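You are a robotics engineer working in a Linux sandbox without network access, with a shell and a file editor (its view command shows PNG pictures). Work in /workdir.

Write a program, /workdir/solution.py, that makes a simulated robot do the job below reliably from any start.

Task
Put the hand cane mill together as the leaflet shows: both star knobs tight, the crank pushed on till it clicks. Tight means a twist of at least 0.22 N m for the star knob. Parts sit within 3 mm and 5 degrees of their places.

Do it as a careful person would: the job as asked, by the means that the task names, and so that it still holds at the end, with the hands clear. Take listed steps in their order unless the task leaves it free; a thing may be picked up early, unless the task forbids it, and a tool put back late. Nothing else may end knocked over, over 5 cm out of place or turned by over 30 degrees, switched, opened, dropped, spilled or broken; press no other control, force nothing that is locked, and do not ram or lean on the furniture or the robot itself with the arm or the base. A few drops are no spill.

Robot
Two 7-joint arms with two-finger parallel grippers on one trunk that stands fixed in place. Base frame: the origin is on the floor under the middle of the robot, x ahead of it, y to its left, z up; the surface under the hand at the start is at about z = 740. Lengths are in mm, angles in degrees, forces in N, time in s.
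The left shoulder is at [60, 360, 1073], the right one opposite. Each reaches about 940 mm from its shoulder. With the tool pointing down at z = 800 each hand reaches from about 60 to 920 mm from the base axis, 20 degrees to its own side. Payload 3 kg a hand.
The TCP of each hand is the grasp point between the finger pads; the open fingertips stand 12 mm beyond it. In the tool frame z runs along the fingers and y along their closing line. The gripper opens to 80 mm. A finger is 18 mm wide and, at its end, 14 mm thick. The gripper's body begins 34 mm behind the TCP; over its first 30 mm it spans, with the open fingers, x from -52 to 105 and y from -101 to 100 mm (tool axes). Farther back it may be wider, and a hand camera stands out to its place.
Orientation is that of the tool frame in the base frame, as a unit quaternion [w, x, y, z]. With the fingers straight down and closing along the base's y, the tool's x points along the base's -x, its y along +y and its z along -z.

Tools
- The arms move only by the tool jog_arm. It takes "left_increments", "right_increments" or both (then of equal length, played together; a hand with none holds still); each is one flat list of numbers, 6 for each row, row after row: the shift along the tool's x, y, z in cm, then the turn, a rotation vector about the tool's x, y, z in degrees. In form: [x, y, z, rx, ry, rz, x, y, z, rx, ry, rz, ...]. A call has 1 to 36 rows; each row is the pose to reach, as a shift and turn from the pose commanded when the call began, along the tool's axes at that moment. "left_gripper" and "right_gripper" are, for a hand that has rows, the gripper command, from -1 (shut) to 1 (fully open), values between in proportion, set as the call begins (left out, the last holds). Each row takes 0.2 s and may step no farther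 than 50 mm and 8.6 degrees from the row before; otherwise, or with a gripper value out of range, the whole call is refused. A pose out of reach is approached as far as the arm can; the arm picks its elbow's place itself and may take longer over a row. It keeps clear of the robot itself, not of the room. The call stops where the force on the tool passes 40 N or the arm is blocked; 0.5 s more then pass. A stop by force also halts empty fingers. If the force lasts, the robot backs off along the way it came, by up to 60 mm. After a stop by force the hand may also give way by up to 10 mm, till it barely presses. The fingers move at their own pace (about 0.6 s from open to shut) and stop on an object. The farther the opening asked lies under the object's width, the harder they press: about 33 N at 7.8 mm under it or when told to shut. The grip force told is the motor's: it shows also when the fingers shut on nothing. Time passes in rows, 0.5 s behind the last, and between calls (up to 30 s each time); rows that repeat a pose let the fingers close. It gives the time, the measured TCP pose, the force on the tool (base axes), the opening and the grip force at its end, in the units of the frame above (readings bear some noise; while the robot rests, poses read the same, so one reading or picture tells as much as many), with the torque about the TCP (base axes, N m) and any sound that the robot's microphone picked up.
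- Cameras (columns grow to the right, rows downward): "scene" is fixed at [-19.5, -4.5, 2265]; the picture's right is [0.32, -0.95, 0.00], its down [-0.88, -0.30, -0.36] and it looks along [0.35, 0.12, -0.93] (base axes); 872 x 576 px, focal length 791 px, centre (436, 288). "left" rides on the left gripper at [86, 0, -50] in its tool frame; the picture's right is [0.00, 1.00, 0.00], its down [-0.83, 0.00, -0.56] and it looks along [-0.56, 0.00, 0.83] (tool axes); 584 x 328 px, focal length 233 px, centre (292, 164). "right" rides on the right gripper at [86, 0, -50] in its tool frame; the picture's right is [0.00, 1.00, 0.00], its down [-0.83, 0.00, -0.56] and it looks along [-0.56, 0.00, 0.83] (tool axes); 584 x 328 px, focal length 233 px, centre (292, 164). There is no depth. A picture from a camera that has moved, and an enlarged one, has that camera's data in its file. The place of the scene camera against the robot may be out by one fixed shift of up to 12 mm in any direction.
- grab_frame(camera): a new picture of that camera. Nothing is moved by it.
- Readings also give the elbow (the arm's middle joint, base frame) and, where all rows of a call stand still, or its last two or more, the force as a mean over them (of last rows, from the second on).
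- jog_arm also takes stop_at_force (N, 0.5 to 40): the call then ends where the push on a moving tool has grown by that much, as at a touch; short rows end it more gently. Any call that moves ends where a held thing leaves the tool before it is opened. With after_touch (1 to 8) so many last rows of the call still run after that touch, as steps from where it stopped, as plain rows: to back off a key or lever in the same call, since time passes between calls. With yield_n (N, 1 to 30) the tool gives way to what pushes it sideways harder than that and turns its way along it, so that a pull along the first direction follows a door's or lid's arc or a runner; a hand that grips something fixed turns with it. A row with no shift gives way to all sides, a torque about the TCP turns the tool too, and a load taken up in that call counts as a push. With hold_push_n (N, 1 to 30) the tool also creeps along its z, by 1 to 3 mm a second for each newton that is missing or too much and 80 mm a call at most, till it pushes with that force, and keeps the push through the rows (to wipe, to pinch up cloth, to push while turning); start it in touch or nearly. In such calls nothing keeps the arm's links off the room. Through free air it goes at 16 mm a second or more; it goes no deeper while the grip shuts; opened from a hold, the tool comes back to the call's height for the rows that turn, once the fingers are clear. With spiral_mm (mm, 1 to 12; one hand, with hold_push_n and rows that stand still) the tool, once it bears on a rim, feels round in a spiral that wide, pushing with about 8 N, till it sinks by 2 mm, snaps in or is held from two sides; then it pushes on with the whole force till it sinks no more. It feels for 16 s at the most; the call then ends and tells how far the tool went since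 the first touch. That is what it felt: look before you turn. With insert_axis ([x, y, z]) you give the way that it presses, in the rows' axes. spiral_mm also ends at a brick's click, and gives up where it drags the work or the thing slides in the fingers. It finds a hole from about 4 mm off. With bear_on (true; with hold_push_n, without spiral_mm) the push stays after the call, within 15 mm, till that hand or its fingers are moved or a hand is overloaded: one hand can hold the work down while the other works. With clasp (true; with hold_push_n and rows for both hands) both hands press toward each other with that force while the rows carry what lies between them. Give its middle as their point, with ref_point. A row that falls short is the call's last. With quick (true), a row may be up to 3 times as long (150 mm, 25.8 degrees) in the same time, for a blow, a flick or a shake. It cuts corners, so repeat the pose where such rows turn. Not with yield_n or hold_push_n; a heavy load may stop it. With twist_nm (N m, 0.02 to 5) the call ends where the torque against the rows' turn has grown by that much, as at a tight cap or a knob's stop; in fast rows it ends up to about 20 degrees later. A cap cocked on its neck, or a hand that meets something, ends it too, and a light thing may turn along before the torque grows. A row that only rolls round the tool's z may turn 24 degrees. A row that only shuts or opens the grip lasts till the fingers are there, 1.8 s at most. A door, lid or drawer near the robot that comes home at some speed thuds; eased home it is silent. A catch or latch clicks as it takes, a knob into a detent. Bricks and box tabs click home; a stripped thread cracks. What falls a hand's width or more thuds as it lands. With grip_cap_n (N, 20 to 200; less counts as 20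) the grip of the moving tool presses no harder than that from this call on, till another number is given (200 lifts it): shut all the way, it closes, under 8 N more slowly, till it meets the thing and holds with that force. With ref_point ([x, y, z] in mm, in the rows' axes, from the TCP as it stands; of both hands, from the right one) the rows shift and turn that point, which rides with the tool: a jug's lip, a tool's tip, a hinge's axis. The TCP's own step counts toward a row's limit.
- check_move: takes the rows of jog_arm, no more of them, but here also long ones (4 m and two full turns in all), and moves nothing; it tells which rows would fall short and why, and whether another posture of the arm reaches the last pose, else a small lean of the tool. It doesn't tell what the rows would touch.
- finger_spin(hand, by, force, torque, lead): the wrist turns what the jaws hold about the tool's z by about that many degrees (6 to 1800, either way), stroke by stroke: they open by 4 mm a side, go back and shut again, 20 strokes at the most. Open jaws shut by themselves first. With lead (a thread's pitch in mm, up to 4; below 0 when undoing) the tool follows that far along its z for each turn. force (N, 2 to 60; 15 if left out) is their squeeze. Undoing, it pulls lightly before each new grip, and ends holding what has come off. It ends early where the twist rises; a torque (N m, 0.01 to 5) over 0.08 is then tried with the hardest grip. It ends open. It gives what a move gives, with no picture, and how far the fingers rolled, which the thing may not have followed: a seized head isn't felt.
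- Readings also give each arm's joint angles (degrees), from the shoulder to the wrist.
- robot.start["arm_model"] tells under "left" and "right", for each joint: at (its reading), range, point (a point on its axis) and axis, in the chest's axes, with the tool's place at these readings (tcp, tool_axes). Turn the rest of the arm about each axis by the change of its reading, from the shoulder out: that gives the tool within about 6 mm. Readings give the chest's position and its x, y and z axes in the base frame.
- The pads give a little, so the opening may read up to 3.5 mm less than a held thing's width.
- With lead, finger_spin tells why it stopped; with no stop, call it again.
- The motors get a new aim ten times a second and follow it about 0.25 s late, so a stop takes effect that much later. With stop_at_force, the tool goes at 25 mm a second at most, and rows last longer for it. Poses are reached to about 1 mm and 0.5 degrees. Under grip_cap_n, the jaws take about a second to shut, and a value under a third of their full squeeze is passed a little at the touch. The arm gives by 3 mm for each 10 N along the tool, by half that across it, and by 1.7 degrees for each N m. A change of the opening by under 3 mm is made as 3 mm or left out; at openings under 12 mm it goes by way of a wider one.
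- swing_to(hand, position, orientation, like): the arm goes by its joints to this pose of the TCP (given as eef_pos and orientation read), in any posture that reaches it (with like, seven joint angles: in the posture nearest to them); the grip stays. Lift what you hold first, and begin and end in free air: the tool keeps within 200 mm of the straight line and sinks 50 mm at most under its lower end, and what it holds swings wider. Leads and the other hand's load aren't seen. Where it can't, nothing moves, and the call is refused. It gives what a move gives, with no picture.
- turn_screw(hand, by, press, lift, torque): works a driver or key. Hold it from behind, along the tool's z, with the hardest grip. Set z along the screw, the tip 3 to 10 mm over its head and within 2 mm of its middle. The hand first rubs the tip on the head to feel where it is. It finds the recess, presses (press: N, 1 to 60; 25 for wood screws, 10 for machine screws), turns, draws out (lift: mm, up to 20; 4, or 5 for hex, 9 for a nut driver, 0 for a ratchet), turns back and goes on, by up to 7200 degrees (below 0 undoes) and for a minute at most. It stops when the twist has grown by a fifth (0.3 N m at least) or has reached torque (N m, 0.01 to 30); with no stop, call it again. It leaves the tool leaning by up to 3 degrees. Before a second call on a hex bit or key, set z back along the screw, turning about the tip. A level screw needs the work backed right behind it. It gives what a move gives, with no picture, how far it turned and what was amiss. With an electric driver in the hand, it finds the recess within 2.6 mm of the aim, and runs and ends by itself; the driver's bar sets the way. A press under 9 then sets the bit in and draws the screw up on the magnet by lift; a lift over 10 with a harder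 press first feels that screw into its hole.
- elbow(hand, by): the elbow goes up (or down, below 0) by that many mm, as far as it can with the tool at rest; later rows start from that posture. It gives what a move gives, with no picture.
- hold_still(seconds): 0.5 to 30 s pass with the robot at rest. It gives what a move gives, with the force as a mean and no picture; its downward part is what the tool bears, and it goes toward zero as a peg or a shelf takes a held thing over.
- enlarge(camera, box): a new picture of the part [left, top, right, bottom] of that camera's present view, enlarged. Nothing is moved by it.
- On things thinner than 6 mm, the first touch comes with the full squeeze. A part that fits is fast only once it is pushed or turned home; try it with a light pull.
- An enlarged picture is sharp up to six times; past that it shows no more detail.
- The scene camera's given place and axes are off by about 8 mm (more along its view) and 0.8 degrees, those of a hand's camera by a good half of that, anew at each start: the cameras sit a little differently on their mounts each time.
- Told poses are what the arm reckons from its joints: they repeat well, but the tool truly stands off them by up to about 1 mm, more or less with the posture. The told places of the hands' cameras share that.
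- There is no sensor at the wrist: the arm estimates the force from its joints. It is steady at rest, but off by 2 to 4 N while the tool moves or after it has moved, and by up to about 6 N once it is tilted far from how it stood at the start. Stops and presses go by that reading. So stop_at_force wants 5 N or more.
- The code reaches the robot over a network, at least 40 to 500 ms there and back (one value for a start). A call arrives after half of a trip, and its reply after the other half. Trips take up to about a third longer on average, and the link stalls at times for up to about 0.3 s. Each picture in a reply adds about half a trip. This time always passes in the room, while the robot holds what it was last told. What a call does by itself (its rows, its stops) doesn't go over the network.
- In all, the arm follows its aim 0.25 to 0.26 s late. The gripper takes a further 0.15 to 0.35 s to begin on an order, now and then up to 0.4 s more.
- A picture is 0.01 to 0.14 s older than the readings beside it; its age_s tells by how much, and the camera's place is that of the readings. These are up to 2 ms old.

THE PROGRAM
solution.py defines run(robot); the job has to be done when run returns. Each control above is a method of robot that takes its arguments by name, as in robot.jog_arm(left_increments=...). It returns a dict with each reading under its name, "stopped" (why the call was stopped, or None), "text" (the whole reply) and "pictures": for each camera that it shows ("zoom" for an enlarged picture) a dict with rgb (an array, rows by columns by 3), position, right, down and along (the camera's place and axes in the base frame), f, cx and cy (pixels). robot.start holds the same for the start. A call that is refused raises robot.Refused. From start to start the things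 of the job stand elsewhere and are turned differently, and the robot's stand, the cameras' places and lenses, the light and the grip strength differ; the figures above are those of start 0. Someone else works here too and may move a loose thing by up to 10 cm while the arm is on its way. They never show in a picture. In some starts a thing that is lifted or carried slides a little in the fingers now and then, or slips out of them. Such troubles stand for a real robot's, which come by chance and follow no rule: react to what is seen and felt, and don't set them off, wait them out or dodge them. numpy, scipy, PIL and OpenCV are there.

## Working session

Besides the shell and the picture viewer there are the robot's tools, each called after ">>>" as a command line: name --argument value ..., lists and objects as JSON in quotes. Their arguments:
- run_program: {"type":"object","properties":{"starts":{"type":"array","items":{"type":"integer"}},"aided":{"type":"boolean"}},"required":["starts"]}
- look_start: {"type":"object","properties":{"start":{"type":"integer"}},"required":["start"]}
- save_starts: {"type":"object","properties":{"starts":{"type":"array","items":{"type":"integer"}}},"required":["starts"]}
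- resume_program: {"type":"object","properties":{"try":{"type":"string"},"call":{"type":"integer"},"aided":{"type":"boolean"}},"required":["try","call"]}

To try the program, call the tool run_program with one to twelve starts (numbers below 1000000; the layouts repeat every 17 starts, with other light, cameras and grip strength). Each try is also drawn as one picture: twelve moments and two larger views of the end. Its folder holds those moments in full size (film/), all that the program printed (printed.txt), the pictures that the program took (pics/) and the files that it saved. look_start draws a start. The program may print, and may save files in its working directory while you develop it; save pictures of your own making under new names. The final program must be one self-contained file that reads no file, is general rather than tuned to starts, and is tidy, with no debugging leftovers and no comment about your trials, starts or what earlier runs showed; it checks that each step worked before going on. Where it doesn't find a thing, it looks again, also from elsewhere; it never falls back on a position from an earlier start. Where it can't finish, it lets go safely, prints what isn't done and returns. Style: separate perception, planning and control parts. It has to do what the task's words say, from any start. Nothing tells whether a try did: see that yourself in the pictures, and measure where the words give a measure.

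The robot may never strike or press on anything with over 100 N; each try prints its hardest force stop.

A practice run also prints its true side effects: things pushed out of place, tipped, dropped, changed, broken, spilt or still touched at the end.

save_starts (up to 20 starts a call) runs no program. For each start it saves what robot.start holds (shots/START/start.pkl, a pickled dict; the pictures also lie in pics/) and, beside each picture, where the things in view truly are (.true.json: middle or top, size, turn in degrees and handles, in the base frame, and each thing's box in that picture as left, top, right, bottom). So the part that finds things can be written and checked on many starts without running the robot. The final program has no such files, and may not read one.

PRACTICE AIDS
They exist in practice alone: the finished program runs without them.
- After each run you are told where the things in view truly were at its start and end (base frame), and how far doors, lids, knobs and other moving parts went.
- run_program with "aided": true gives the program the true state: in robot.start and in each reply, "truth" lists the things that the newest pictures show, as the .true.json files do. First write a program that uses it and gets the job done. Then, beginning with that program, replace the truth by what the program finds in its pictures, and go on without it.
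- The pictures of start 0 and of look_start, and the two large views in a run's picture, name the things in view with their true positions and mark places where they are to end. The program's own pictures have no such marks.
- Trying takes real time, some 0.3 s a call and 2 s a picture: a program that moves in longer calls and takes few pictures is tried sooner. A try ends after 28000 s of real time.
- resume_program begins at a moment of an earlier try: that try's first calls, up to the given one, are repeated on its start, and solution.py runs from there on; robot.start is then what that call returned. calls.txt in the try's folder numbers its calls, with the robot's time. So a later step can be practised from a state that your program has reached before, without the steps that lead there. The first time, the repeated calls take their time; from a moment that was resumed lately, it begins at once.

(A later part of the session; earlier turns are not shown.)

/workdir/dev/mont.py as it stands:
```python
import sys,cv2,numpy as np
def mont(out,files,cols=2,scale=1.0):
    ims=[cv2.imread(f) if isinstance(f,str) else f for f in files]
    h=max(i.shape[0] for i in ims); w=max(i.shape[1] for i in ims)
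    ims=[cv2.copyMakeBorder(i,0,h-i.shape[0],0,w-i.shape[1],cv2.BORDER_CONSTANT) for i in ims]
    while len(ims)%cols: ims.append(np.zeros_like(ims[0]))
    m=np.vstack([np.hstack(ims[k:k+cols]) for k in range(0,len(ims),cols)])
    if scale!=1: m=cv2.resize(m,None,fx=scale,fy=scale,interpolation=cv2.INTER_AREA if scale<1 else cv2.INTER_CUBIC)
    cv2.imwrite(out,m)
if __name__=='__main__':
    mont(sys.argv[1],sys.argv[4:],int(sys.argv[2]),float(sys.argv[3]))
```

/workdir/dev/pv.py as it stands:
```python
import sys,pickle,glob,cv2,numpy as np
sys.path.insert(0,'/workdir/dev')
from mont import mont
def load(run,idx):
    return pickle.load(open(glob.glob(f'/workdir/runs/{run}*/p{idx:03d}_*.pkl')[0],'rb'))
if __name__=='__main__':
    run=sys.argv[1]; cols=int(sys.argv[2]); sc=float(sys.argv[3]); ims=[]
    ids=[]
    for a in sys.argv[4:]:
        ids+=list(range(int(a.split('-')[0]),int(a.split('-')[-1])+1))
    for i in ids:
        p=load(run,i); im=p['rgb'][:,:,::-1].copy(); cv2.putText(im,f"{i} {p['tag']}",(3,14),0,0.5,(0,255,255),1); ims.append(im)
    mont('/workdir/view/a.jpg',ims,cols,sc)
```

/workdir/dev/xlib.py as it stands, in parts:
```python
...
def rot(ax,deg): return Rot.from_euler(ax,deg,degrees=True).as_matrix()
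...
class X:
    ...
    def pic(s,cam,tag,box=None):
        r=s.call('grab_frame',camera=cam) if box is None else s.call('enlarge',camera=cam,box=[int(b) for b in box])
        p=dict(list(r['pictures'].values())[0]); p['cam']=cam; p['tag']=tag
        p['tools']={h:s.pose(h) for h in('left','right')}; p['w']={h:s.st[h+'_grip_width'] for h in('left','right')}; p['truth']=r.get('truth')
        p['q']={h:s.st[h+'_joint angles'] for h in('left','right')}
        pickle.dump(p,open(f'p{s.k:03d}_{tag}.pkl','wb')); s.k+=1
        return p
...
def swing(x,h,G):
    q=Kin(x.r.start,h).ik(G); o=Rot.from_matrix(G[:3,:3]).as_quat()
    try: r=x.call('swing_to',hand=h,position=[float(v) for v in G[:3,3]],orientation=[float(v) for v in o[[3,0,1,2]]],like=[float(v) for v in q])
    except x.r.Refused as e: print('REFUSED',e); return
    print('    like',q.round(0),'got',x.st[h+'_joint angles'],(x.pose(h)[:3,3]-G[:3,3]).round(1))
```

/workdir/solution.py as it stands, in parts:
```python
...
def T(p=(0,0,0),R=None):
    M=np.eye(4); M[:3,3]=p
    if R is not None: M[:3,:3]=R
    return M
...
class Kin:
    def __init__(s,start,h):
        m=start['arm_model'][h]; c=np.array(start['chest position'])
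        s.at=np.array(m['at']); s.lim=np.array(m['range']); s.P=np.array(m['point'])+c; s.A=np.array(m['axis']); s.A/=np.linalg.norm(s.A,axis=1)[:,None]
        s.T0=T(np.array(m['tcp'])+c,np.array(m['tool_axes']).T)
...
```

```bash
cd /workdir
mkdir -p src && cat > src/00_head.py <<'E'
"""Puts the hand cane mill together with two arms, in the order of the leaflet.

Geometry    rigid poses, and the parts and the hand as unions of convex pieces
Perception  finds those shapes in pictures by their edges and colours
Planning    arm postures, grips and ways that touch nothing
Control     motion, touch and grip of one arm
Job         the steps of the leaflet, each checked before the next

Lengths are in mm and angles in degrees. A pose is a 4 x 4 matrix.
"""
import itertools
from dataclasses import dataclass
from functools import cached_property, lru_cache

import cv2
import numpy as np
from scipy.spatial import ConvexHull
from scipy.spatial.transform import Rotation

# =============================================================================
# Geometry
# =============================================================================

TABLE = 740.0


def shift(x=0.0, y=0.0, z=0.0):
    pose = np.eye(4)
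    pose[:3, 3] = x, y, z
    return pose


def screw(six):
    """The pose given by a shift and a rotation vector."""
    pose = shift(*six[:3])
    pose[:3, :3] = cv2.Rodrigues(np.radians(np.asarray(six[3:], float)))[0]
    return pose


def unscrew(pose):
    return np.r_[pose[:3, 3], Rotation.from_matrix(pose[:3, :3]).as_rotvec(degrees=True)]


def turn(x=0.0, y=0.0, z=0.0):
    return screw([0, 0, 0, x, y, z])


def inverse(pose):
    back = np.eye(4)
    back[:3, :3] = pose[:3, :3].T
    back[:3, 3] = -pose[:3, 3] @ pose[:3, :3]
    return back


def apply(pose, points):
    return np.asarray(points, float) @ pose[:3, :3].T + pose[:3, 3]


def pose_from_axes(position, axes):
    pose = shift(*position)
    left, _, right = np.linalg.svd(np.transpose(axes))
    pose[:3, :3] = left @ right
    return pose


def blend(first, second, share):
    return first @ screw(unscrew(inverse(first) @ second) * share)


def apart(first, second):
    """Distance and angle between two poses."""
    six = unscrew(inverse(first) @ second)
    return np.linalg.norm(six[:3]), np.linalg.norm(six[3:])


def heading(pose):
    return np.degrees(np.arctan2(pose[1, 0], pose[0, 0]))


def unit(vectors):
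    return vectors / np.maximum(np.linalg.norm(vectors, axis=-1, keepdims=True), 1e-9)


DOWN = turn(y=180)


class Piece:
    """The convex hull of some corners, with the tint of its surface."""

    def __init__(self, corners, tint=None):
        self.corners = np.asarray(corners, float)
        self.tint = tint

    def moved(self, pose):
        return Piece(apply(pose, self.corners), self.tint)

    @cached_property
    def hull(self):
        return ConvexHull(self.corners)

    @cached_property
    def planes(self):
        return np.unique(self.hull.equations.round(5), axis=0)

    def edges(self):
        """Each edge as the numbers of its corners and the normals of its two faces."""
        normals, faces = self.hull.equations[:, :3], self.hull.simplices
        for face, neighbours in enumerate(self.hull.neighbors):
            for k, other in enumerate(neighbours):
                if other > face and normals[face] @ normals[other] < 0.99999:
                    yield faces[face, k - 1], faces[face, k - 2], normals[face], normals[other]


def box(x, y, z, tint=None):
    """A box from a range along each axis; a single number is a half width."""
    return Piece(list(itertools.product(*[(-r, r) if np.isscalar(r) else r for r in (x, y, z)])), tint)


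def lathe(profile, tint=None, at=(0, 0), sides=24):
    """A round piece about an upright axis, from pairs of radius and height."""
    angles = (np.arange(sides) + 0.5) * 2 * np.pi / sides
    return Piece([(at[0] + r * np.cos(a), at[1] + r * np.sin(a), z) for r, z in profile for a in angles], tint)


def rod(radius, low, high, tint=None, at=(0, 0)):
    return lathe([(radius, low), (radius, high)], tint, at)


def loft(sections, tint=None):
    """A piece through level rectangles, each given as ranges in x and y and a height."""
    return Piece(np.vstack([box(x, y, (z,)).corners for x, y, z in sections]), tint)


class Shape:
    """A rigid union of convex pieces, with points along its edges and on its skin."""

    def __init__(self, pieces, spacing=1.5):
        self.pieces = list(pieces)
        self.spacing = spacing
        self.corners = np.vstack([piece.corners for piece in self.pieces])
        self.middle = (self.corners.min(0) + self.corners.max(0)) / 2
        self.radius = np.linalg.norm(self.corners - self.middle, axis=1).max()
        self.planes = np.vstack([piece.planes for piece in self.pieces]).astype(np.float32)
        self.firsts = np.cumsum([0] + [len(piece.planes) for piece in self.pieces[:-1]])

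    def heights(self, points):
        return np.asarray(points, np.float32) @ self.planes[:, :3].T + self.planes[:, 3]

    def clearance(self, points):
        """How far, at least, each point lies outside the shape; below zero inside it."""
        return np.maximum.reduceat(self.heights(points), self.firsts, axis=1).min(axis=1)

    def hides(self, points, eye, margin):
        """Whether the shape, grown by the margin, lies between each point and the eye."""
        here, there = self.heights(points) - margin, self.heights(eye) - margin
        with np.errstate(divide="ignore", invalid="ignore"):
            crossing = here / (here - there)
        enter = np.where(here > 0, np.where(there > 0, 2, crossing), 0)
        leave = np.where((there > 0) & (here <= 0), crossing, 1)
        return (np.maximum.reduceat(enter, self.firsts, axis=1)
                < np.minimum.reduceat(leave, self.firsts, axis=1)).any(axis=1)

    @cached_property
    def edges(self):
        """Points on the outer edges: place, direction and the normals on both sides."""
        rows = []
        for piece in self.pieces:
            for i, j, first, second in piece.edges():
                start, span = piece.corners[i], piece.corners[j] - piece.corners[i]
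                count = max(1, round(np.linalg.norm(span) / self.spacing))
                rows += [(start + span * (k + 0.5) / count, span, first, second) for k in range(count)]
        place, span, first, second = np.transpose(rows, (1, 0, 2))
        outer = np.ones(len(place), bool)
        for normal in (first, second, unit(first + second)):
            outer &= self.clearance(place + 0.3 * normal) > 0.1
        return place[outer], unit(span[outer]), first[outer], second[outer]

    @cached_property
    def skin(self):
        """Points spread over the outer faces: place, normal and tint."""
        chance = np.random.default_rng(0)
        places, normals, tints = [], [], []
        for piece in self.pieces:
            faces = piece.corners[piece.hull.simplices]
            areas = np.linalg.norm(np.cross(faces[:, 1] - faces[:, 0], faces[:, 2] - faces[:, 0]), axis=1) / 2
            count = int(areas.sum() / (2 * self.spacing) ** 2) + 1
            chosen = chance.choice(len(faces), count, p=areas / areas.sum())
            places.append(np.einsum("nk,nkd->nd", chance.dirichlet([1, 1, 1], count), faces[chosen]))
            normals.append(piece.hull.equations[chosen, :3])
            tints += [piece.tint or ""] * count
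        places, normals = np.vstack(places), np.vstack(normals)
        outer = self.clearance(places + 0.3 * normals) > 0.1
        return places[outer], normals[outer], np.array(tints)[outer]

    @cached_property
    def cloud(self):
        return np.vstack([self.corners, self.edges[0][::2], self.skin[0]])

E
cat > src/20_view.py <<'E'

# =============================================================================
# Perception
# =============================================================================


def sample(image, pixels):
    pixels = np.asarray(pixels, np.float32)
    return cv2.remap(image, pixels[..., 0], pixels[..., 1], cv2.INTER_LINEAR)


class View:
    """A picture with the pose of its camera, and the shapes known to stand in its way."""

    def __init__(self, picture, correction, blockers=()):
        self.rgb = np.asarray(picture["rgb"])
        self.told = pose_from_axes(picture["position"], [picture[k] for k in ("right", "down", "along")])
        self.pose = self.told @ correction
        self.focal = picture["f"]
        self.centre = np.array([picture["cx"], picture["cy"]]) - 0.5
        self.size = np.array(self.rgb.shape[1::-1])
        self.blockers = list(blockers)

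    @property
    def eye(self):
        return self.pose[:3, 3]

    def project(self, points):
        local = apply(inverse(self.pose), points)
        return local[..., :2] / np.maximum(local[..., 2:], 1.0) * self.focal + self.centre

    def shows(self, pixels, border=3):
        return ((pixels > border) & (pixels < self.size - 1 - border)).all(axis=-1)

    def on_level(self, pixels, height):
        """The points at a given height that these pixels show."""
        flat = (np.asarray(pixels, float) - self.centre) / self.focal
        rays = flat @ self.pose[:3, :2].T + self.pose[:3, 2]
        return self.eye + rays * (height - self.eye[2]) / np.minimum(rays[..., 2:], -1e-3)

    def scale(self, points):
        """Pixels to the millimetre at these points."""
        return self.focal / np.maximum((points - self.eye) @ self.pose[:3, 2], 1.0)

    @cached_property
    def slopes(self):
        """Slopes of brightness and of two colour contrasts along x and y, in units of the grain."""
        root = np.sqrt(self.rgb.astype(np.float32) + 4)
        mix = np.float32([[0.3, 0.5, 0.2], [0.8, -0.8, 0], [0.35, 0.35, -0.7]])
        channels = cv2.GaussianBlur(root @ mix.T / root.mean(), (0, 0), 0.9)
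        across, down = (cv2.Scharr(channels, -1, *order, scale=1 / 32) for order in ((1, 0), (0, 1)))
        grain = np.percentile(np.hypot(across, down)[::3, ::3], 40, axis=(0, 1))
        grain = np.hypot(grain, 0.0015).astype(np.float32)
        return across / grain, down / grain

    def unhidden(self, points, shape, pose, others):
        """Which points of a shape are in the picture with nothing known in front of them."""
        seen = self.shows(self.project(points))
        for blocker, place, margin in [(shape, pose, -0.15)] + [(*b, 0.7) for b in [*self.blockers, *others]]:
            offset = apply(place, blocker.middle) - self.eye
            near = seen & (np.linalg.norm(np.cross(unit(points - self.eye), offset), axis=1) < blocker.radius + 1)
            if near.any():
                back = inverse(place)
                seen[near] = ~blocker.hides(apply(back, points[near]), apply(back, self.eye), margin)
        return seen

    def outline(self, shape, pose, others=(), most=1500):
        """The visible edge points of a shape: places, pixels and unit normals in the picture."""
        place, along, first, second = shape.edges
        sight = apply(inverse(pose), self.eye) - place
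        front, back = (first * sight).sum(1) > 0, (second * sight).sum(1) > 0
        drawn = np.flatnonzero((front != back) | (front & ((first * second).sum(1) < 0.6)))
        drawn = drawn[self.shows(self.project(apply(pose, place[drawn])))]
        drawn = drawn[np.linspace(0, len(drawn) - 1, min(most, len(drawn))).astype(int)]
        drawn = drawn[self.unhidden(apply(pose, place[drawn]), shape, pose, others)]
        points = apply(pose, place[drawn])
        pixels = self.project(points)
        tangents = self.project(points + along[drawn] @ pose[:3, :3].T) - pixels
        broadside = np.linalg.norm(tangents, axis=1) > 0.25 * self.scale(points)
        return points[broadside], pixels[broadside], unit(tangents[broadside])[:, ::-1] * [1, -1]


class EdgeMatch:
    """The edges of a picture that lie near the visible edges of a shape."""

    def __init__(self, view, shape, pose, reach, others=()):
        self.view = view
        self.points, pixels, normals = view.outline(shape, pose, others)
        self.scale = view.scale(self.points)
        flat = (pixels - view.centre) / view.focal
        self.pull = np.c_[normals, -(normals * flat).sum(1)] @ view.pose[:3, :3].T
        self.gaps = self.strengths = np.zeros((len(pixels), 1))
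        if len(pixels):
            self._find_peaks(pixels, normals, int(np.clip(reach * self.scale.max(), 3, 60)) + 2)

    def _find_peaks(self, pixels, normals, span):
        steps = np.arange(-span, span + 1)
        lines = pixels[:, None] + steps[:, None] * normals[:, None]
        tangents = (normals[:, ::-1] * [1, -1])[:, None]
        across, down = (sum(sample(slope, lines + k * tangents) for k in (-2, 0, 2)) / 3 for slope in self.view.slopes)
        nx, ny = normals.astype(np.float32).T[:, :, None, None]
        steep = np.linalg.norm(across * nx + down * ny, axis=2)
        askew = np.linalg.norm(across * ny - down * nx, axis=2)[:, 1:-1]
        before, here, after = steep[:, :-2], steep[:, 1:-1], steep[:, 2:]
        strength = here ** 4 / (here ** 4 + (2.5 * askew) ** 4 + 2.5 ** 4) * np.sqrt(here / (here + 6))
        strength *= (here >= before) & (here > after)
        gaps = steps[1:-1] + np.clip((after - before) / (2 * np.maximum(2 * here - before - after, 1e-6)), -1, 1)
        best = np.argsort(-strength, axis=1)[:, :6]
        self.strengths = np.take_along_axis(strength, best, 1)
        self.gaps = np.take_along_axis(gaps, best, 1) / self.scale[:, None]

    def levers(self, pose):
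        """How far each edge point moves across its edge for a small screw in the axes of a pose."""
        pull = self.pull @ pose[:3, :3]
        return np.c_[pull, np.radians(np.cross(apply(inverse(pose), self.points), pull))]

    def vote(self, moved, spread):
        """The gap that each point has to close and the weight of that, after it has moved so far."""
        spread = np.hypot(spread, 0.5 / self.scale)
        odds = self.strengths * np.exp(-0.5 * ((self.gaps - moved[:, None]) / spread[:, None]) ** 2)
        total = odds.sum(1)
        return (odds * self.gaps).sum(1) / (total + 1e-9), total / (total + 0.25) / spread ** 2 / 6

    def agreement(self):
        """For each point, how well an edge of the picture lies on it, from 0 to 1."""
        spread = np.hypot(0.4, 0.7 / self.scale)[:, None]
        return (self.strengths * np.exp(-0.5 * (self.gaps / spread) ** 2)).max(1)


def settle(matches, levers, offset, slack, reach):
    """The step of some parameters that lays the edges on the pictures', held back by their slack."""
    step = np.zeros(len(slack))
    for spread in np.geomspace(max(reach / 2, 0.25), max(reach / 6, 0.2), 8):
        stiffness, force = np.diag(slack ** -2.0), -offset / slack ** 2
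        for match, lever in zip(matches, levers):
            gap, weight = match.vote(lever @ step, spread)
            stiffness += lever.T @ (lever * weight[:, None])
            force += lever.T @ (gap * weight)
        step = np.linalg.solve(stiffness, force)
    return step


def narrowing(reach):
    return [reach / 2 ** k for k in range(5) if reach / 2 ** k > 0.9] + [0.6]


def fit(views, shape, guess, slack, reach, others=()):
    """The pose near a guess at which a shape's edges lie on those of the views, and how well.

    The slack tells how far the guess may be out along and about each of its axes."""
    pose = guess
    for now in narrowing(reach):
        matches = [EdgeMatch(view, shape, pose, now, others) for view in views]
        levers = [match.levers(pose) for match in matches]
        pose = pose @ screw(settle(matches, levers, unscrew(inverse(guess) @ pose), np.array(slack, float), now))
    return pose, edge_score(views, shape, pose, others)


def edge_score(views, shape, pose, others=()):
    agreement = np.concatenate([EdgeMatch(view, shape, pose, 1, others).agreement() for view in views])
    return agreement.sum() / (len(agreement) + 5)

E
cat > dev/dims.py <<'E'
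import sys; sys.path.insert(0,'/workdir/dev')
from pv import load; from mont import mont
import pickle,os
for f in ['00_head','20_view']: exec(open(f'/workdir/src/{f}.py').read())
class D(dict):
    __getattr__=dict.__getitem__
def tagged_edges(shape):
    tab={}
    for n,piece in enumerate(shape.pieces):
        for i,j,a,b in piece.edges():
            s,sp=piece.corners[i],piece.corners[j]-piece.corners[i]; c=max(1,round(np.linalg.norm(sp)/shape.spacing))
            off=sum(len(p.corners) for p in shape.pieces[:n])
            for k in range(c): tab[len(tab)]=(*(s+sp*(k+.5)/c),off+i,off+j,(k+.5)/c)
    return np.array(list(tab.values()))
def draw(view,items,z=1):
    im=cv2.resize(view.rgb[:,:,::-1],None,fx=z,fy=z,interpolation=cv2.INTER_CUBIC)
    im=np.clip(im*max(1,100/im.mean()),0,255).astype(np.uint8)
    for shape,pose in items:
        for u,v in (view.outline(shape,pose,most=4000)[1]+.5)*z: im[int(v),int(u)]=(255,0,255); im[int(v)-1,int(u)]=(255,0,255)
    return im
def fitdims(model,d,pose,pics,mounts,slack,reaches=(4,3,2,1.5,1,.6,.6),free_mount=False,spacing=1.5,vs=(.4,.04),dslack=3):
    from scipy.spatial import cKDTree
    d=D(d); K=list(d); nv=len(pics); cams=list(mounts); d0=np.array([d[k] for k in K],float); pose0=pose.copy()
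    views=[View(p,np.eye(4)) for p in pics]; own=[np.eye(4)]*nv
    for reach in reaches:
        sh=Shape(model(d),spacing); tab=tagged_edges(sh); tree=cKDTree(tab[:,:3])
        dC=np.array([(np.vstack([p.corners for p in model(D({**d,k:d[k]+.01}))])-sh.corners)/.01 for k in K]).reshape(len(K),-1,3) if K else np.zeros((0,len(sh.corners),3))
        ms=[];ls=[]
        for i,(v,p) in enumerate(zip(views,pics)):
            v.pose=v.told@mounts[p['cam']]@own[i]; m=EdgeMatch(v,sh,pose,reach)
            t=tab[tree.query(apply(inverse(pose),m.points))[1]]; a,b,s=t[:,3].astype(int),t[:,4].astype(int),t[:,5:6]
            L=np.zeros((len(s),len(K)+6+6*len(cams)+6*nv))
            L[:,:len(K)]=np.einsum('knd,nd->nk',dC[:,a]*(1-s)+dC[:,b]*s,m.pull@pose[:3,:3]); o=len(K)
            L[:,o:o+6]=m.levers(pose); c=o+6+6*cams.index(p['cam']); L[:,c:c+6]=-m.levers(v.pose); c=o+6+6*len(cams)+6*i; L[:,c:c+6]=-m.levers(v.pose)
            ms.append(m); ls.append(L)
        off=np.concatenate([np.array([d[k] for k in K])-d0,unscrew(inverse(pose0)@pose)]+[unscrew(mounts[c])*free_mount for c in cams]+[unscrew(o) for o in own])
        sl=np.r_[[dslack]*len(K),slack,([5]*3+[.5]*3 if free_mount else [1e-4]*6)*len(cams),([vs[0]]*3+[vs[1]]*3)*nv]
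        st=settle(ms,ls,off,sl,reach)
        for k,s in zip(K,st): d[k]+=s
        st=st[len(K):].reshape(-1,6); pose=pose@screw(st[0])
        for c,s in zip(cams,st[1:]): mounts[c]=mounts[c]@screw(s)
        own=[o@screw(s) for o,s in zip(own,st[1+len(cams):])]
    sh=Shape(model(d),spacing)
    print({k:round(float(v),2) for k,v in d.items()}); print('pose',unscrew(pose).round(2),'scores',np.round([edge_score([v],sh,pose) for v in views],2),'own',np.std([unscrew(o) for o in own],0).round(2))
    return sh,pose,views,d
E
cat > dev/d1.py <<'E'
from dims import *
def frame(d):
    P=[box(d.px,(d.py0,d.py1),(0,d.pz))]
    for sy in(-1,1):
        y=(sy*d.uy-d.ut,sy*d.uy+d.ut); yt=(y[0]+d.cy,y[1]-d.cy)
        P.append(loft([(d.fx,y,d.pz),(d.ox,y,d.sz)]))
        for sx in(-1,1):
            x=(sx*d.ix,sx*d.ox)
            P.append(loft([(x,y,d.sz),(x,y,d.cz),((sx*(d.ix+d.cx),sx*d.ox),yt,d.tz)]))
            if sx==sy: P.append(lathe([(d.sr,d.tz),(d.sr,d.stz-2),(d.sr2,d.stz)],at=(sx*d.sx,sy*d.uy)))
            else: P.append(lathe([(d.dr,d.tz),(d.dr,d.dz-2),(d.dr2,d.dz)],at=(sx*d.sx,sy*d.uy)))
            P.append(rod(d.br,d.pz,d.bz,at=(sx*d.bx,d.by1 if sy>0 else d.by0)))
        P.append(box((sy*d.r0,sy*d.r1),d.ry,(d.pz,d.rz)))
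        P.append(box((sy*d.k0,sy*d.k1),(d.ky0,d.ky3),(d.pz,d.kz)))
    P+= [box(d.k1,(d.ky0,d.ky1),(d.pz,d.kz)),box(d.k1,(d.ky2,d.ky3),(d.pz,d.kz))]
    return P
d=dict(px=70.5,py0=-79,py1=114,pz=8,uy=59,ut=8,cy=1.5,fx=44,ox=29.4,ix=13.4,sz=54,cz=149,cx=1.5,tz=154,sr=4,sr2=3,stz=179,dr=4,dr2=3,dz=162.5,sx=21.4,br=5.6,bz=12.4,bx=58.8,by0=-66.5,by1=101,r0=56.5,r1=61,ry=30,rz=13,k0=37.5,k1=42,ky0=72,ky1=76,ky2=110,ky3=114,kz=14)
pics=[load('003',i) for i in [*range(2,12),*range(23,32)]]+[load('004',i) for i in (12,13,14,21)]
M={'right':screw([-2.46,.44,0,-.35,-.44,-.48]),'left':np.eye(4)}
pose=shift(526.8,81.4,740)@turn(z=1)
sh,pose,views,_=fitdims(lambda _:frame(D(d)),{},pose,pics,M,[5,5,.01,.001,.001,2],(12,8,5,3,2),True,2)
sh,pose,views,d=fitdims(frame,d,pose,pics,M,[5,5,.01,.001,.001,2],(5,4,3,3,2,2,1.5,1,1,.6,.6),True,2)
print({c:unscrew(m).round(2) for c,m in M.items()}); pickle.dump(M,open('dev/mounts1.pkl','wb'))
mont('view/a.jpg',[draw(views[i],[(sh,pose)],1.5) for i in (7,9,19,20,21,22)],2)
E
time python3 dev/d1.py
```

```text
{}
pose [527.56  81.29 740.    -0.    -0.     1.16] scores [0.5  0.47 0.47 0.52 0.54 0.46 0.46 0.49 0.45 0.4  0.44 0.47 0.48 0.47
 0.47 0.44 0.47 0.46 0.43 0.54 0.57 0.51 0.41] own [0.19 0.32 0.22 0.02 0.01 0.01]
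{'px': 70.26, 'py0': -80.19, 'py1': 117.77, 'pz': 5.89, 'uy': 58.46, 'ut': 7.81, 'cy': 0.0, 'fx': 46.0, 'ox': 28.78, 'ix': 13.96, 'sz': 51.43, 'cz': 150.55, 'cx': 1.65, 'tz': 154.46, 'sr': 3.91, 'sr2': 2.99, 'stz': 179.11, 'dr': 3.69, 'dr2': 2.48, 'dz': 164.03, 'sx': 21.34, 'br': 5.17, 'bz': 11.5, 'bx': 58.52, 'by0': -66.54, 'by1': 100.95, 'r0': 57.05, 'r1': 61.37, 'ry': 29.86, 'rz': 14.56, 'k0': 37.33, 'k1': 41.18, 'ky0': 72.25, 'ky1': 76.76, 'ky2': 111.05, 'ky3': 115.7, 'kz': 15.7}
pose [527.48  81.39 740.     0.     0.     1.01] scores [0.63 0.63 0.6  0.71 0.69 0.65 0.68 0.67 0.61 0.57 0.58 0.64 0.64 0.67
 0.64 0.68 0.66 0.61 0.61 0.65 0.71 0.77 0.66] own [0.2  0.32 0.31 0.02 0.02 0.01]
{'right': array([-3.69,  0.11,  1.31, -0.25, -0.24, -0.62]), 'left': array([ 0.1 , -3.74,  5.35,  0.15, -0.29, -0.28])}
real	0m10.046s
user	0m19.278s
sys	0m0.403s
```

View /workdir/view/a.jpg

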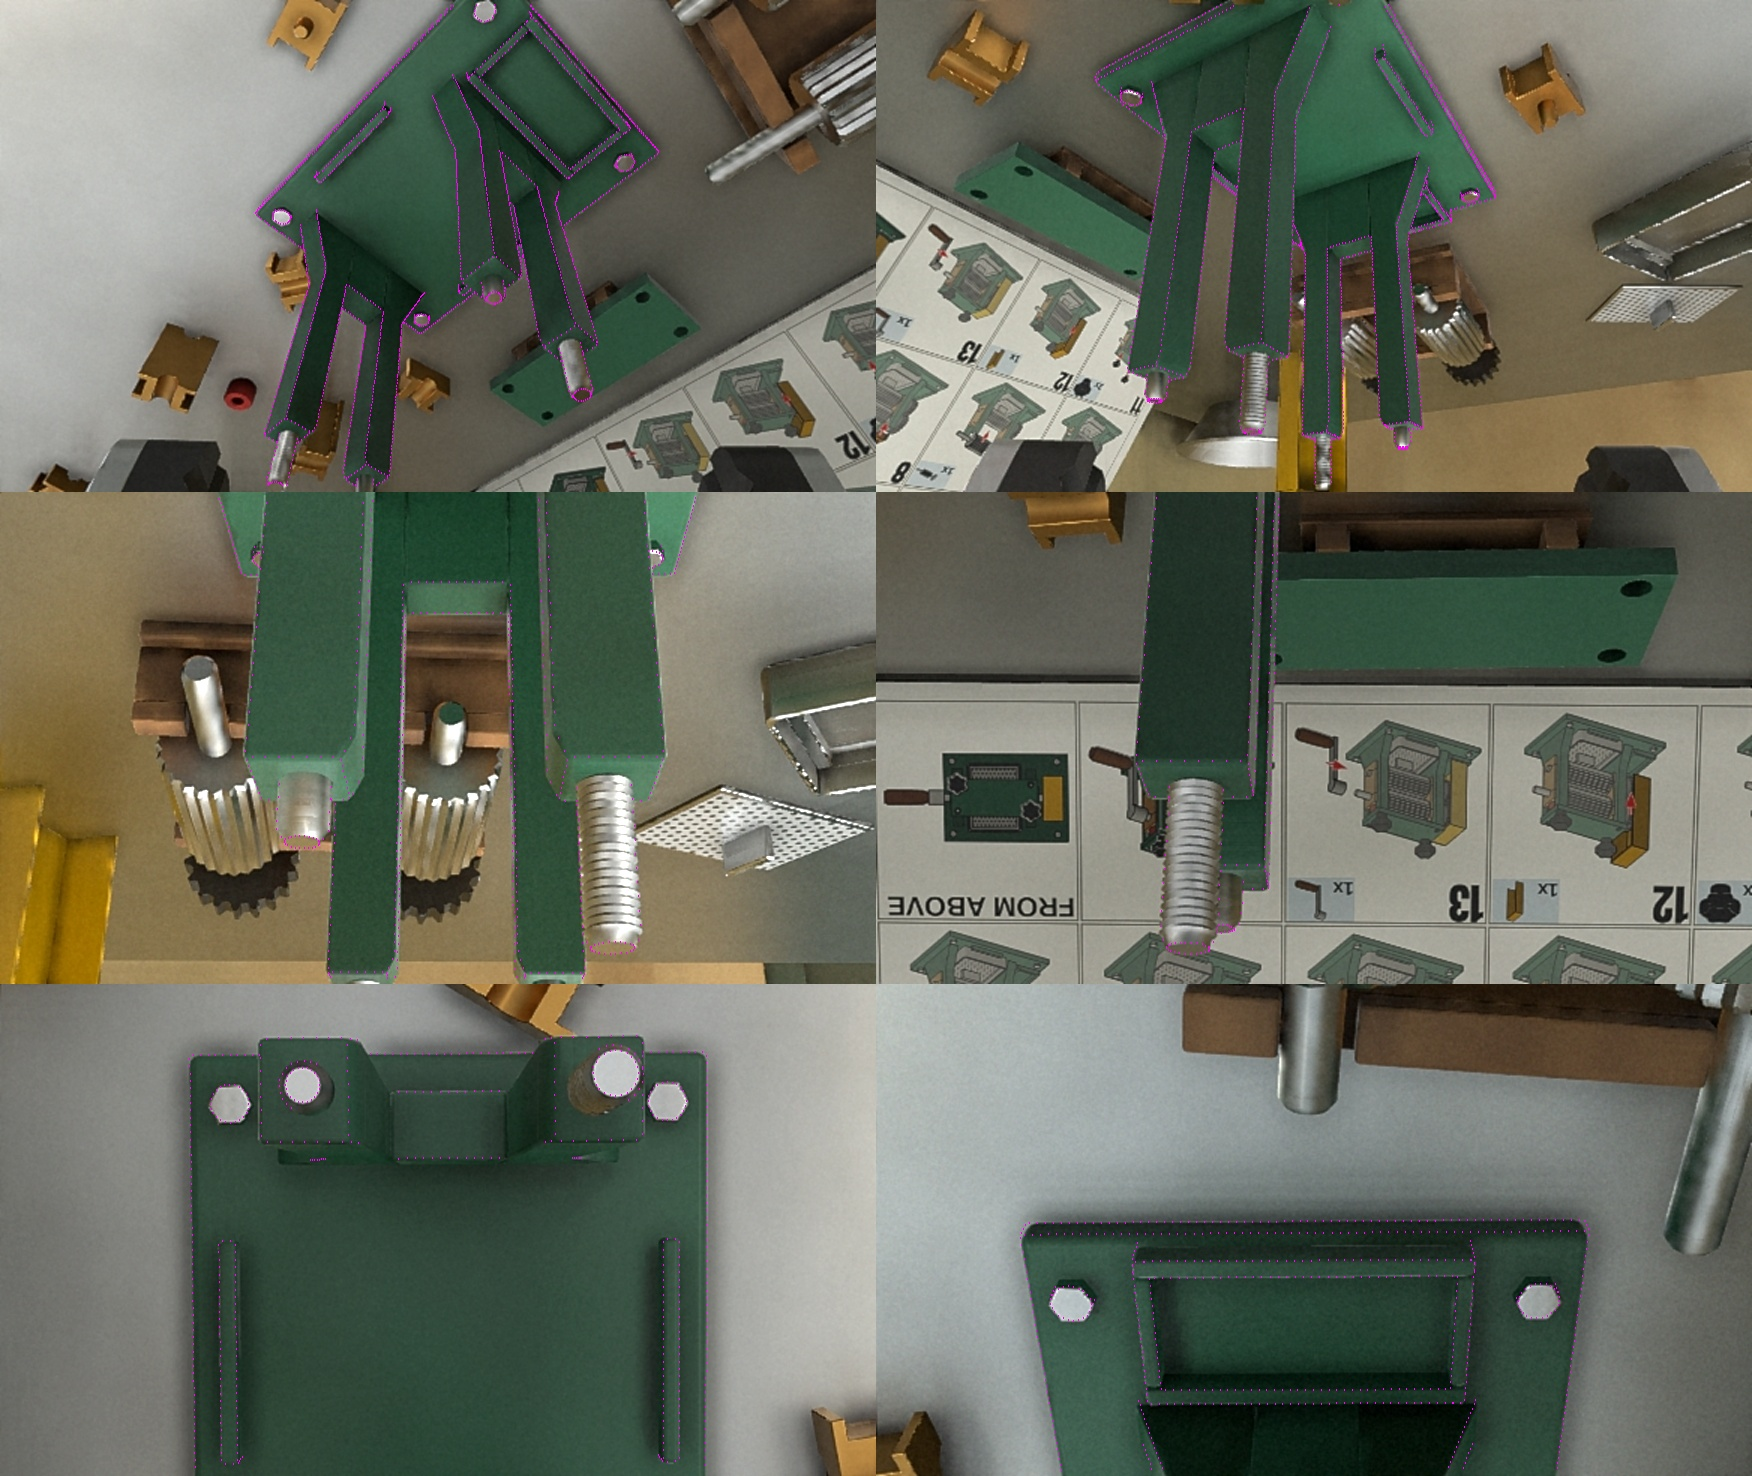

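```bash
cd /workdir && cat > dev/d2.py <<'E'
from dims import *
M=pickle.load(open('dev/mounts1.pkl','rb'))
L=lambda r,*ids:[load(r,i) for i in ids]
ims=[]
def block(d,h,top,bot,pin):
    P=[]; A=np.radians(np.linspace(0,180,9)); ys=d.r*np.cos(A); zs=d.r*np.sin(A)
    for s in(-1,1):
        P.append(box(d.x,(s*d.r,s*d.c),(0,h)))
        for t in(-1,1): P.append(box((t*d.f,t*d.x),(s*d.c,s*d.y),(0,h)))
    for k in range(8): P.append(Piece([(x,ys[j],z) for x in(-d.x,d.x) for j in(k,k+1) for z in(zs[j]*bot,h-zs[j]*top)]))
    if pin: P.append(lathe([(d.pr,h),(d.pr,d.p1),(d.pr2,d.p2)]))
    return P
def go(name,model,d,pose,pics,show,slack=[3,3,.5,.01,.01,3],sp=1,r=(4,3,2,1.5,1,1,.6,.6)):
    print(name)
    sh,pose,views,d=fitdims(model,d,pose,pics,M,slack,r,spacing=sp,dslack=1)
    for i in show: ims.append(draw(views[i],[(sh,pose)]))
b=dict(x=12.5,y=19,c=12.9,f=8.9,r=6.5)
go('tall',lambda d:block(d,d.h,1,1,0),dict(b,h=49),shift(492,-130,740)@turn(z=108),L('003',20,21,22),[0])
go('pinned',lambda d:block(d,d.h,0,1,1),dict(b,h=18,pr=4,pr2=2.7,p1=28,p2=30),shift(506,-353,740)@turn(z=80),L('003',17,18,19),[1])
go('buffer',lambda d:[lathe([(d.r2,0),(d.r,d.c),(d.r,d.h-d.c),(d.r2,d.h)])],dict(r=11,r2=10,c=1.5,h=16),shift(546,-139,740),L('003',20,22)+L('004',9),[0])
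def knob(d):
    P=[rod(d.r,0,d.z0)]
    for k in range(6):
        pr=[(0,0),(d.v*.866,d.v*.5),(d.m,d.mw),(d.t,d.tw)]
        P.append(Piece([(x*s,y*s*sg,z) for x,y in pr for sg in(-1,1) for s,z in((d.s0/17,d.z0),(1,d.z1),(1,d.z2),(d.s1/17,d.z3))]).moved(turn(z=60*k)))
    return P
for a in (0,30): go('knob',knob,dict(r=9,z0=13,z1=16,z2=25,z3=28,v=13,m=15.5,mw=3.5,t=17,tw=1,s0=14,s1=15),shift(427,-407,740)@turn(z=-103+a),L('003',15,16),[0,1] if a==0 else [])
def bridge(d): return [box(d.x,d.y,(0,d.h))]+[rod(d.r,d.h-1,d.h+.01,at=(i*d.a,j*d.b)) for i in(-1,1) for j in(-1,1)]
go('bridge',bridge,dict(x=69,y=29,h=10,r=4.7,a=58.5,b=21.3),shift(688,80,754)@turn(z=-88),L('004',10,11,13)+L('003',7,4,3,2),[0])
def cover(d): return [box((-d.x,-d.x+d.t),d.y,(0,d.h)),box(d.x,(-d.y,-d.y+d.t),(0,d.h)),box(d.x,(d.y-d.t,d.y),(0,d.h)),box(d.x,d.y,(d.h-d.t,d.h))]
go('cover',cover,dict(x=16,y=36,h=143,t=2),shift(722,431,740)@turn(z=-164),L('004',15,16,17),[0],sp=2)
def roller(d): return [p.moved(turn(x=-90)) for p in [rod(d.R,-d.b,d.b),lathe([(d.r,-d.b),(d.r,-d.e+2),(d.r2,-d.e)]),rod(d.r,d.b,d.g0),rod(d.G,d.g0,d.g1)]]
r=dict(R=22,b=44,r=6,r2=5,g0=80,g1=94,G=26)
go('short',roller,dict(r,e=75),shift(532,327,776)@turn(z=-4)@shift(y=-9.5),L('004',18,19,20)+L('003',5,6,8),[0,2],sp=2,slack=[3,3,1,.1,.01,2],r=(8,6,4,3,3,2,2,1,1,.6))
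go('long',roller,dict(r,e=101),shift(615,309,776)@turn(z=-4)@shift(y=3.5),L('004',18,19,20)+L('003',5,6,8),[1],sp=2,slack=[3,3,1,.1,.01,2],r=(8,6,4,3,3,2,2,1,1,.6))
def pan(d):
    P=[box(d.x-2,d.y-2,(0,2))]
    for s in(-1,1): P+=[box((s*d.xi,s*d.x),d.y-4,(0,d.h)),box(d.x-4,(s*d.yi,s*d.y),(0,d.h)),box(d.xi,(s*d.l,s*d.yi),(d.lz-2,d.lz))]
    return P
go('pan',pan,dict(x=43,y=55,xi=40,yi=52,h=24,l=46,lz=14),shift(342,282,740)@turn(z=118),L('004',22,23)+L('003',4),[0,1],sp=2)
go('sieve',lambda d:[box(d.x,d.y,(0,d.t)),box(d.a,d.b,(d.t,d.h))],dict(x=38.5,y=50.5,t=2,a=17,b=2.5,h=21),shift(375,444,740)@turn(z=60),L('004',24,25),[0,1],sp=2)
def crank(d): return [p.moved(turn(x=90)) for p in [rod(d.R,0,d.h),box((0,d.l),d.w,(d.a0,d.a1)),lathe([(d.r0,d.a1),(d.r,d.a1+d.c0),(d.r,d.e-d.c1),(d.r1,d.e)],at=(d.o,0))]]
go('crank',crank,dict(R=12,h=26,l=98,w=8,a0=20,a1=26,r0=8,r=11,r1=8,c0=8,c1=6,e=94,o=89),shift(624,-260,752)@turn(z=-1),L('003',12,13,14)+L('004',8),[0,1,2,3],slack=[5,5,1,2,2,5],r=(10,8,6,4,3,3,2,2,1,1,.6))
def fingers(d,w):
    P=[]
    for s in(-1,1):
        Y=lambda a,b:(s*(w/2+a),s*(w/2+b))
        P.append(loft([(d.x,Y(d.i,d.p),d.z0),(d.x,Y(d.i,d.p),d.zc),(d.xt,Y(d.i,d.p),12)]))
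        P.append(loft([(d.x,Y(d.p,d.o),d.z0),(d.x,Y(d.p,d.o),d.zc),(d.xt,Y(d.p,d.o),12)]))
        P.append(loft([(d.x1,Y(d.a0,d.a1),d.z0),(d.x2,Y(d.b0,d.b1),-23)]))
    return P
for p in L('004',1,3,7)+L('003',40):
    h=p['cam']; v=View(p,np.eye(4)); tool=v.told@inverse(inverse(load('003',0)['tools'][h])@load('003',0)['tools'][h])
    print('finger',h); sh,pose,views,d=fitdims(lambda d:fingers(d,p['w'][h]),dict(x=8.75,xt=7,i=0,p=9.5,o=14.5,z0=-5.7,zc=9.5,x1=9,x2=10.3,a0=8,a1=15,b0=18,b1=26),p['tools'][h],[p],M,[1,1,1,.05,.05,.05],(2,1.5,1,1,.6,.6),spacing=.7,vs=(.001,.001),dslack=.5)
    print(unscrew(inverse(p['tools'][h])@pose).round(2))
    if p['w'][h]>50 or len(ims)<18: ims.append(draw(views[0],[(sh,pose)]))
mont('view/a.jpg',ims,3)
E
time python3 dev/d2.py
```

```text
tall
{'x': 12.46, 'y': 18.96, 'c': 12.99, 'f': 8.74, 'r': 6.57, 'h': 48.82}
pose [ 491.2  -129.75  739.67   -0.     -0.    107.97] scores [0.69 0.77 0.75] own [0.19 0.14 0.12 0.   0.01 0.  ]
pinned
{'x': 12.49, 'y': 18.97, 'c': 12.97, 'f': 8.79, 'r': 6.41, 'h': 17.56, 'pr': 3.98, 'pr2': 2.66, 'p1': 27.89, 'p2': 29.91}
pose [ 505.91 -353.41  739.55    0.      0.     79.83] scores [0.76 0.77 0.68] own [0.07 0.1  0.06 0.   0.   0.  ]
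buffer
{'r': 11.02, 'r2': 9.64, 'c': 2.0, 'h': 15.95}
pose [ 5.4560e+02 -1.3947e+02  7.3966e+02  0.0000e+00 -0.0000e+00 -1.6000e-01] scores [0.85 0.78 0.86] own [0.22 0.16 0.05 0.01 0.01 0.  ]
knob
{'r': 8.97, 'z0': 13.36, 'z1': 16.52, 'z2': 24.99, 'z3': 28.1, 'v': 13.24, 'm': 15.46, 'mw': 3.65, 't': 16.56, 'tw': 0.78, 's0': 13.63, 's1': 14.88}
pose [ 424.98 -407.03  740.15    0.      0.   -102.75] scores [0.07 0.2 ] own [0.13 0.14 0.   0.   0.   0.  ]
knob
{'r': 9.12, 'z0': 13.03, 'z1': 16.6, 'z2': 24.6, 'z3': 28.04, 'v': 14.43, 'm': 16.37, 'mw': 3.71, 't': 17.96, 'tw': 1.41, 's0': 15.03, 's1': 14.61}
pose [ 425.86 -406.79  739.95    0.      0.    -72.69] scores [0.59 0.7 ] own [0.2  0.07 0.15 0.   0.01 0.  ]
bridge
{'x': 68.97, 'y': 29.05, 'h': 9.7, 'r': 4.7, 'a': 58.5, 'b': 21.3}
pose [687.92  80.59 753.38   0.     0.   -87.61] scores [0.71 0.85 0.65 0.73 0.78 0.68 0.78] own [0.36 0.27 0.26 0.02 0.02 0.01]
cover
{'x': 15.84, 'y': 35.86, 'h': 142.75, 't': -0.01}
pose [ 722.78  431.97  739.51   -0.      0.   -164.29] scores [0.7  0.68 0.64] own [0.07 0.19 0.2  0.   0.   0.01]
short
{'R': 21.71, 'b': 43.74, 'r': 4.89, 'r2': 4.62, 'g0': 80.27, 'g1': 92.74, 'G': 25.74, 'e': 73.36}
pose [ 5.3131e+02  3.1717e+02  7.7543e+02 -6.0000e-02  0.0000e+00 -3.7600e+00] scores [0.54 0.44 0.3  0.35 0.51 0.4 ] own [0.17 0.3  0.15 0.01 0.01 0.01]
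long
{'R': 21.43, 'b': 44.08, 'r': 5.1, 'r2': 4.65, 'g0': 80.09, 'g1': 93.45, 'G': 24.92, 'e': 99.55}
pose [ 6.1627e+02  3.1207e+02  7.7396e+02  5.0000e-02 -0.0000e+00 -3.8500e+00] scores [0.53 0.52 0.39 0.39 0.41 0.46] own [0.36 0.23 0.11 0.01 0.02 0.01]
pan
{'x': 42.75, 'y': 53.78, 'xi': 41.32, 'yi': 53.69, 'h': 22.32, 'l': 45.89, 'lz': 12.5}
pose [342.18 282.84 739.43  -0.     0.   118.49] scores [0.72 0.59 0.49] own [0.23 0.17 0.39 0.01 0.01 0.  ]
sieve
{'x': 37.89, 'y': 49.99, 't': 2.74, 'a': 16.88, 'b': 2.07, 'h': 19.66}
pose [376.05 445.08 739.83  -0.     0.    60.28] scores [0.77 0.73] own [0.18 0.07 0.15 0.   0.01 0.  ]
crank
{'R': 12.03, 'h': 24.39, 'l': 97.23, 'w': 7.64, 'a0': 17.04, 'a1': 23.95, 'r0': 7.99, 'r': 11.43, 'r1': 8.95, 'c0': 9.4, 'c1': 6.47, 'e': 94.93, 'o': 88.53}
pose [ 624.93 -258.68  751.46   -2.04    1.65   -1.02] scores [0.6  0.65 0.67 0.73] own [0.15 0.29 0.19 0.01 0.01 0.01]
finger right
{'x': 8.75, 'xt': 6.22, 'i': 0.25, 'p': 9.5, 'o': 14.74, 'z0': -5.34, 'zc': 9.54, 'x1': 8.99, 'x2': 10.32, 'a0': 8.03, 'a1': 15.0, 'b0': 18.01, 'b1': 26.0}
pose [ 461.2    47.47 1134.5   -93.76   -8.78 -143.48] scores [0.63] own [0. 0. 0. 0. 0. 0.]
[ 0.51 -0.23 -0.17  0.   -0.   -0.  ]
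finger right
{'x': 8.78, 'xt': 6.57, 'i': 0.06, 'p': 9.5, 'o': 14.54, 'z0': -5.21, 'zc': 9.5, 'x1': 9.0, 'x2': 10.46, 'a0': 7.87, 'a1': 15.6, 'b0': 18.05, 'b1': 26.08}
pose [ 461.27   47.46 1134.43  -93.39   -7.76 -143.78] scores [0.72] own [0. 0. 0. 0. 0. 0.]
[ 0.2  -0.1  -0.14  0.01 -0.   -0.  ]
finger right
{'x': 8.84, 'xt': 6.58, 'i': 0.1, 'p': 9.5, 'o': 14.51, 'z0': -5.13, 'zc': 9.48, 'x1': 8.97, 'x2': 10.49, 'a0': 7.96, 'a1': 15.47, 'b0': 18.18, 'b1': 26.02}
pose [ 461.68   47.51 1133.46   -5.83   66.05    9.11] scores [0.79] own [0. 0. 0. 0. 0. 0.]
[ 0.14 -0.3  -0.04  0.   -0.    0.  ]
finger left
{'x': 8.85, 'xt': 6.52, 'i': 0.18, 'p': 9.5, 'o': 14.39, 'z0': -5.09, 'zc': 9.4, 'x1': 9.13, 'x2': 10.47, 'a0': 7.9, 'a1': 15.57, 'b0': 18.06, 'b1': 26.2}
pose [ 5.00320e+02  2.00370e+02  1.10002e+03  1.79900e+02 -3.50000e-01
  3.60000e-01] scores [0.57] own [0. 0. 0. 0. 0. 0.]
[ 0.12 -0.07 -0.22  0.01 -0.   -0.  ]
real	0m4.993s
user	0m9.083s
sys	0m0.116s
```

View /workdir/view/a.jpg

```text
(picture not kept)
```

```bash
cd /workdir
cat > dev/e4.py <<'E'
def run(robot):
    import io,contextlib
    with contextlib.redirect_stdout(io.StringIO()): x=run2(robot)
    print(x.st['left_joint angles'],x.st['right_joint angles'])
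def run2(robot):
    x=X(robot)
    swing(x,'left',T([100,690,1130],rot('z',60)@DOWN))
    swing(x,'right',T([100,-690,1130],rot('z',-60)@DOWN))
    x.pic('scene','all')
    for j in range(4):
        for i in range(4):
            x.pic('scene','tile',[194*i,128*j,194*i+290,128*j+192])
    return x
E
cat dev/xlib.py dev/e4.py > solution.py
```

```text
(no output)
```

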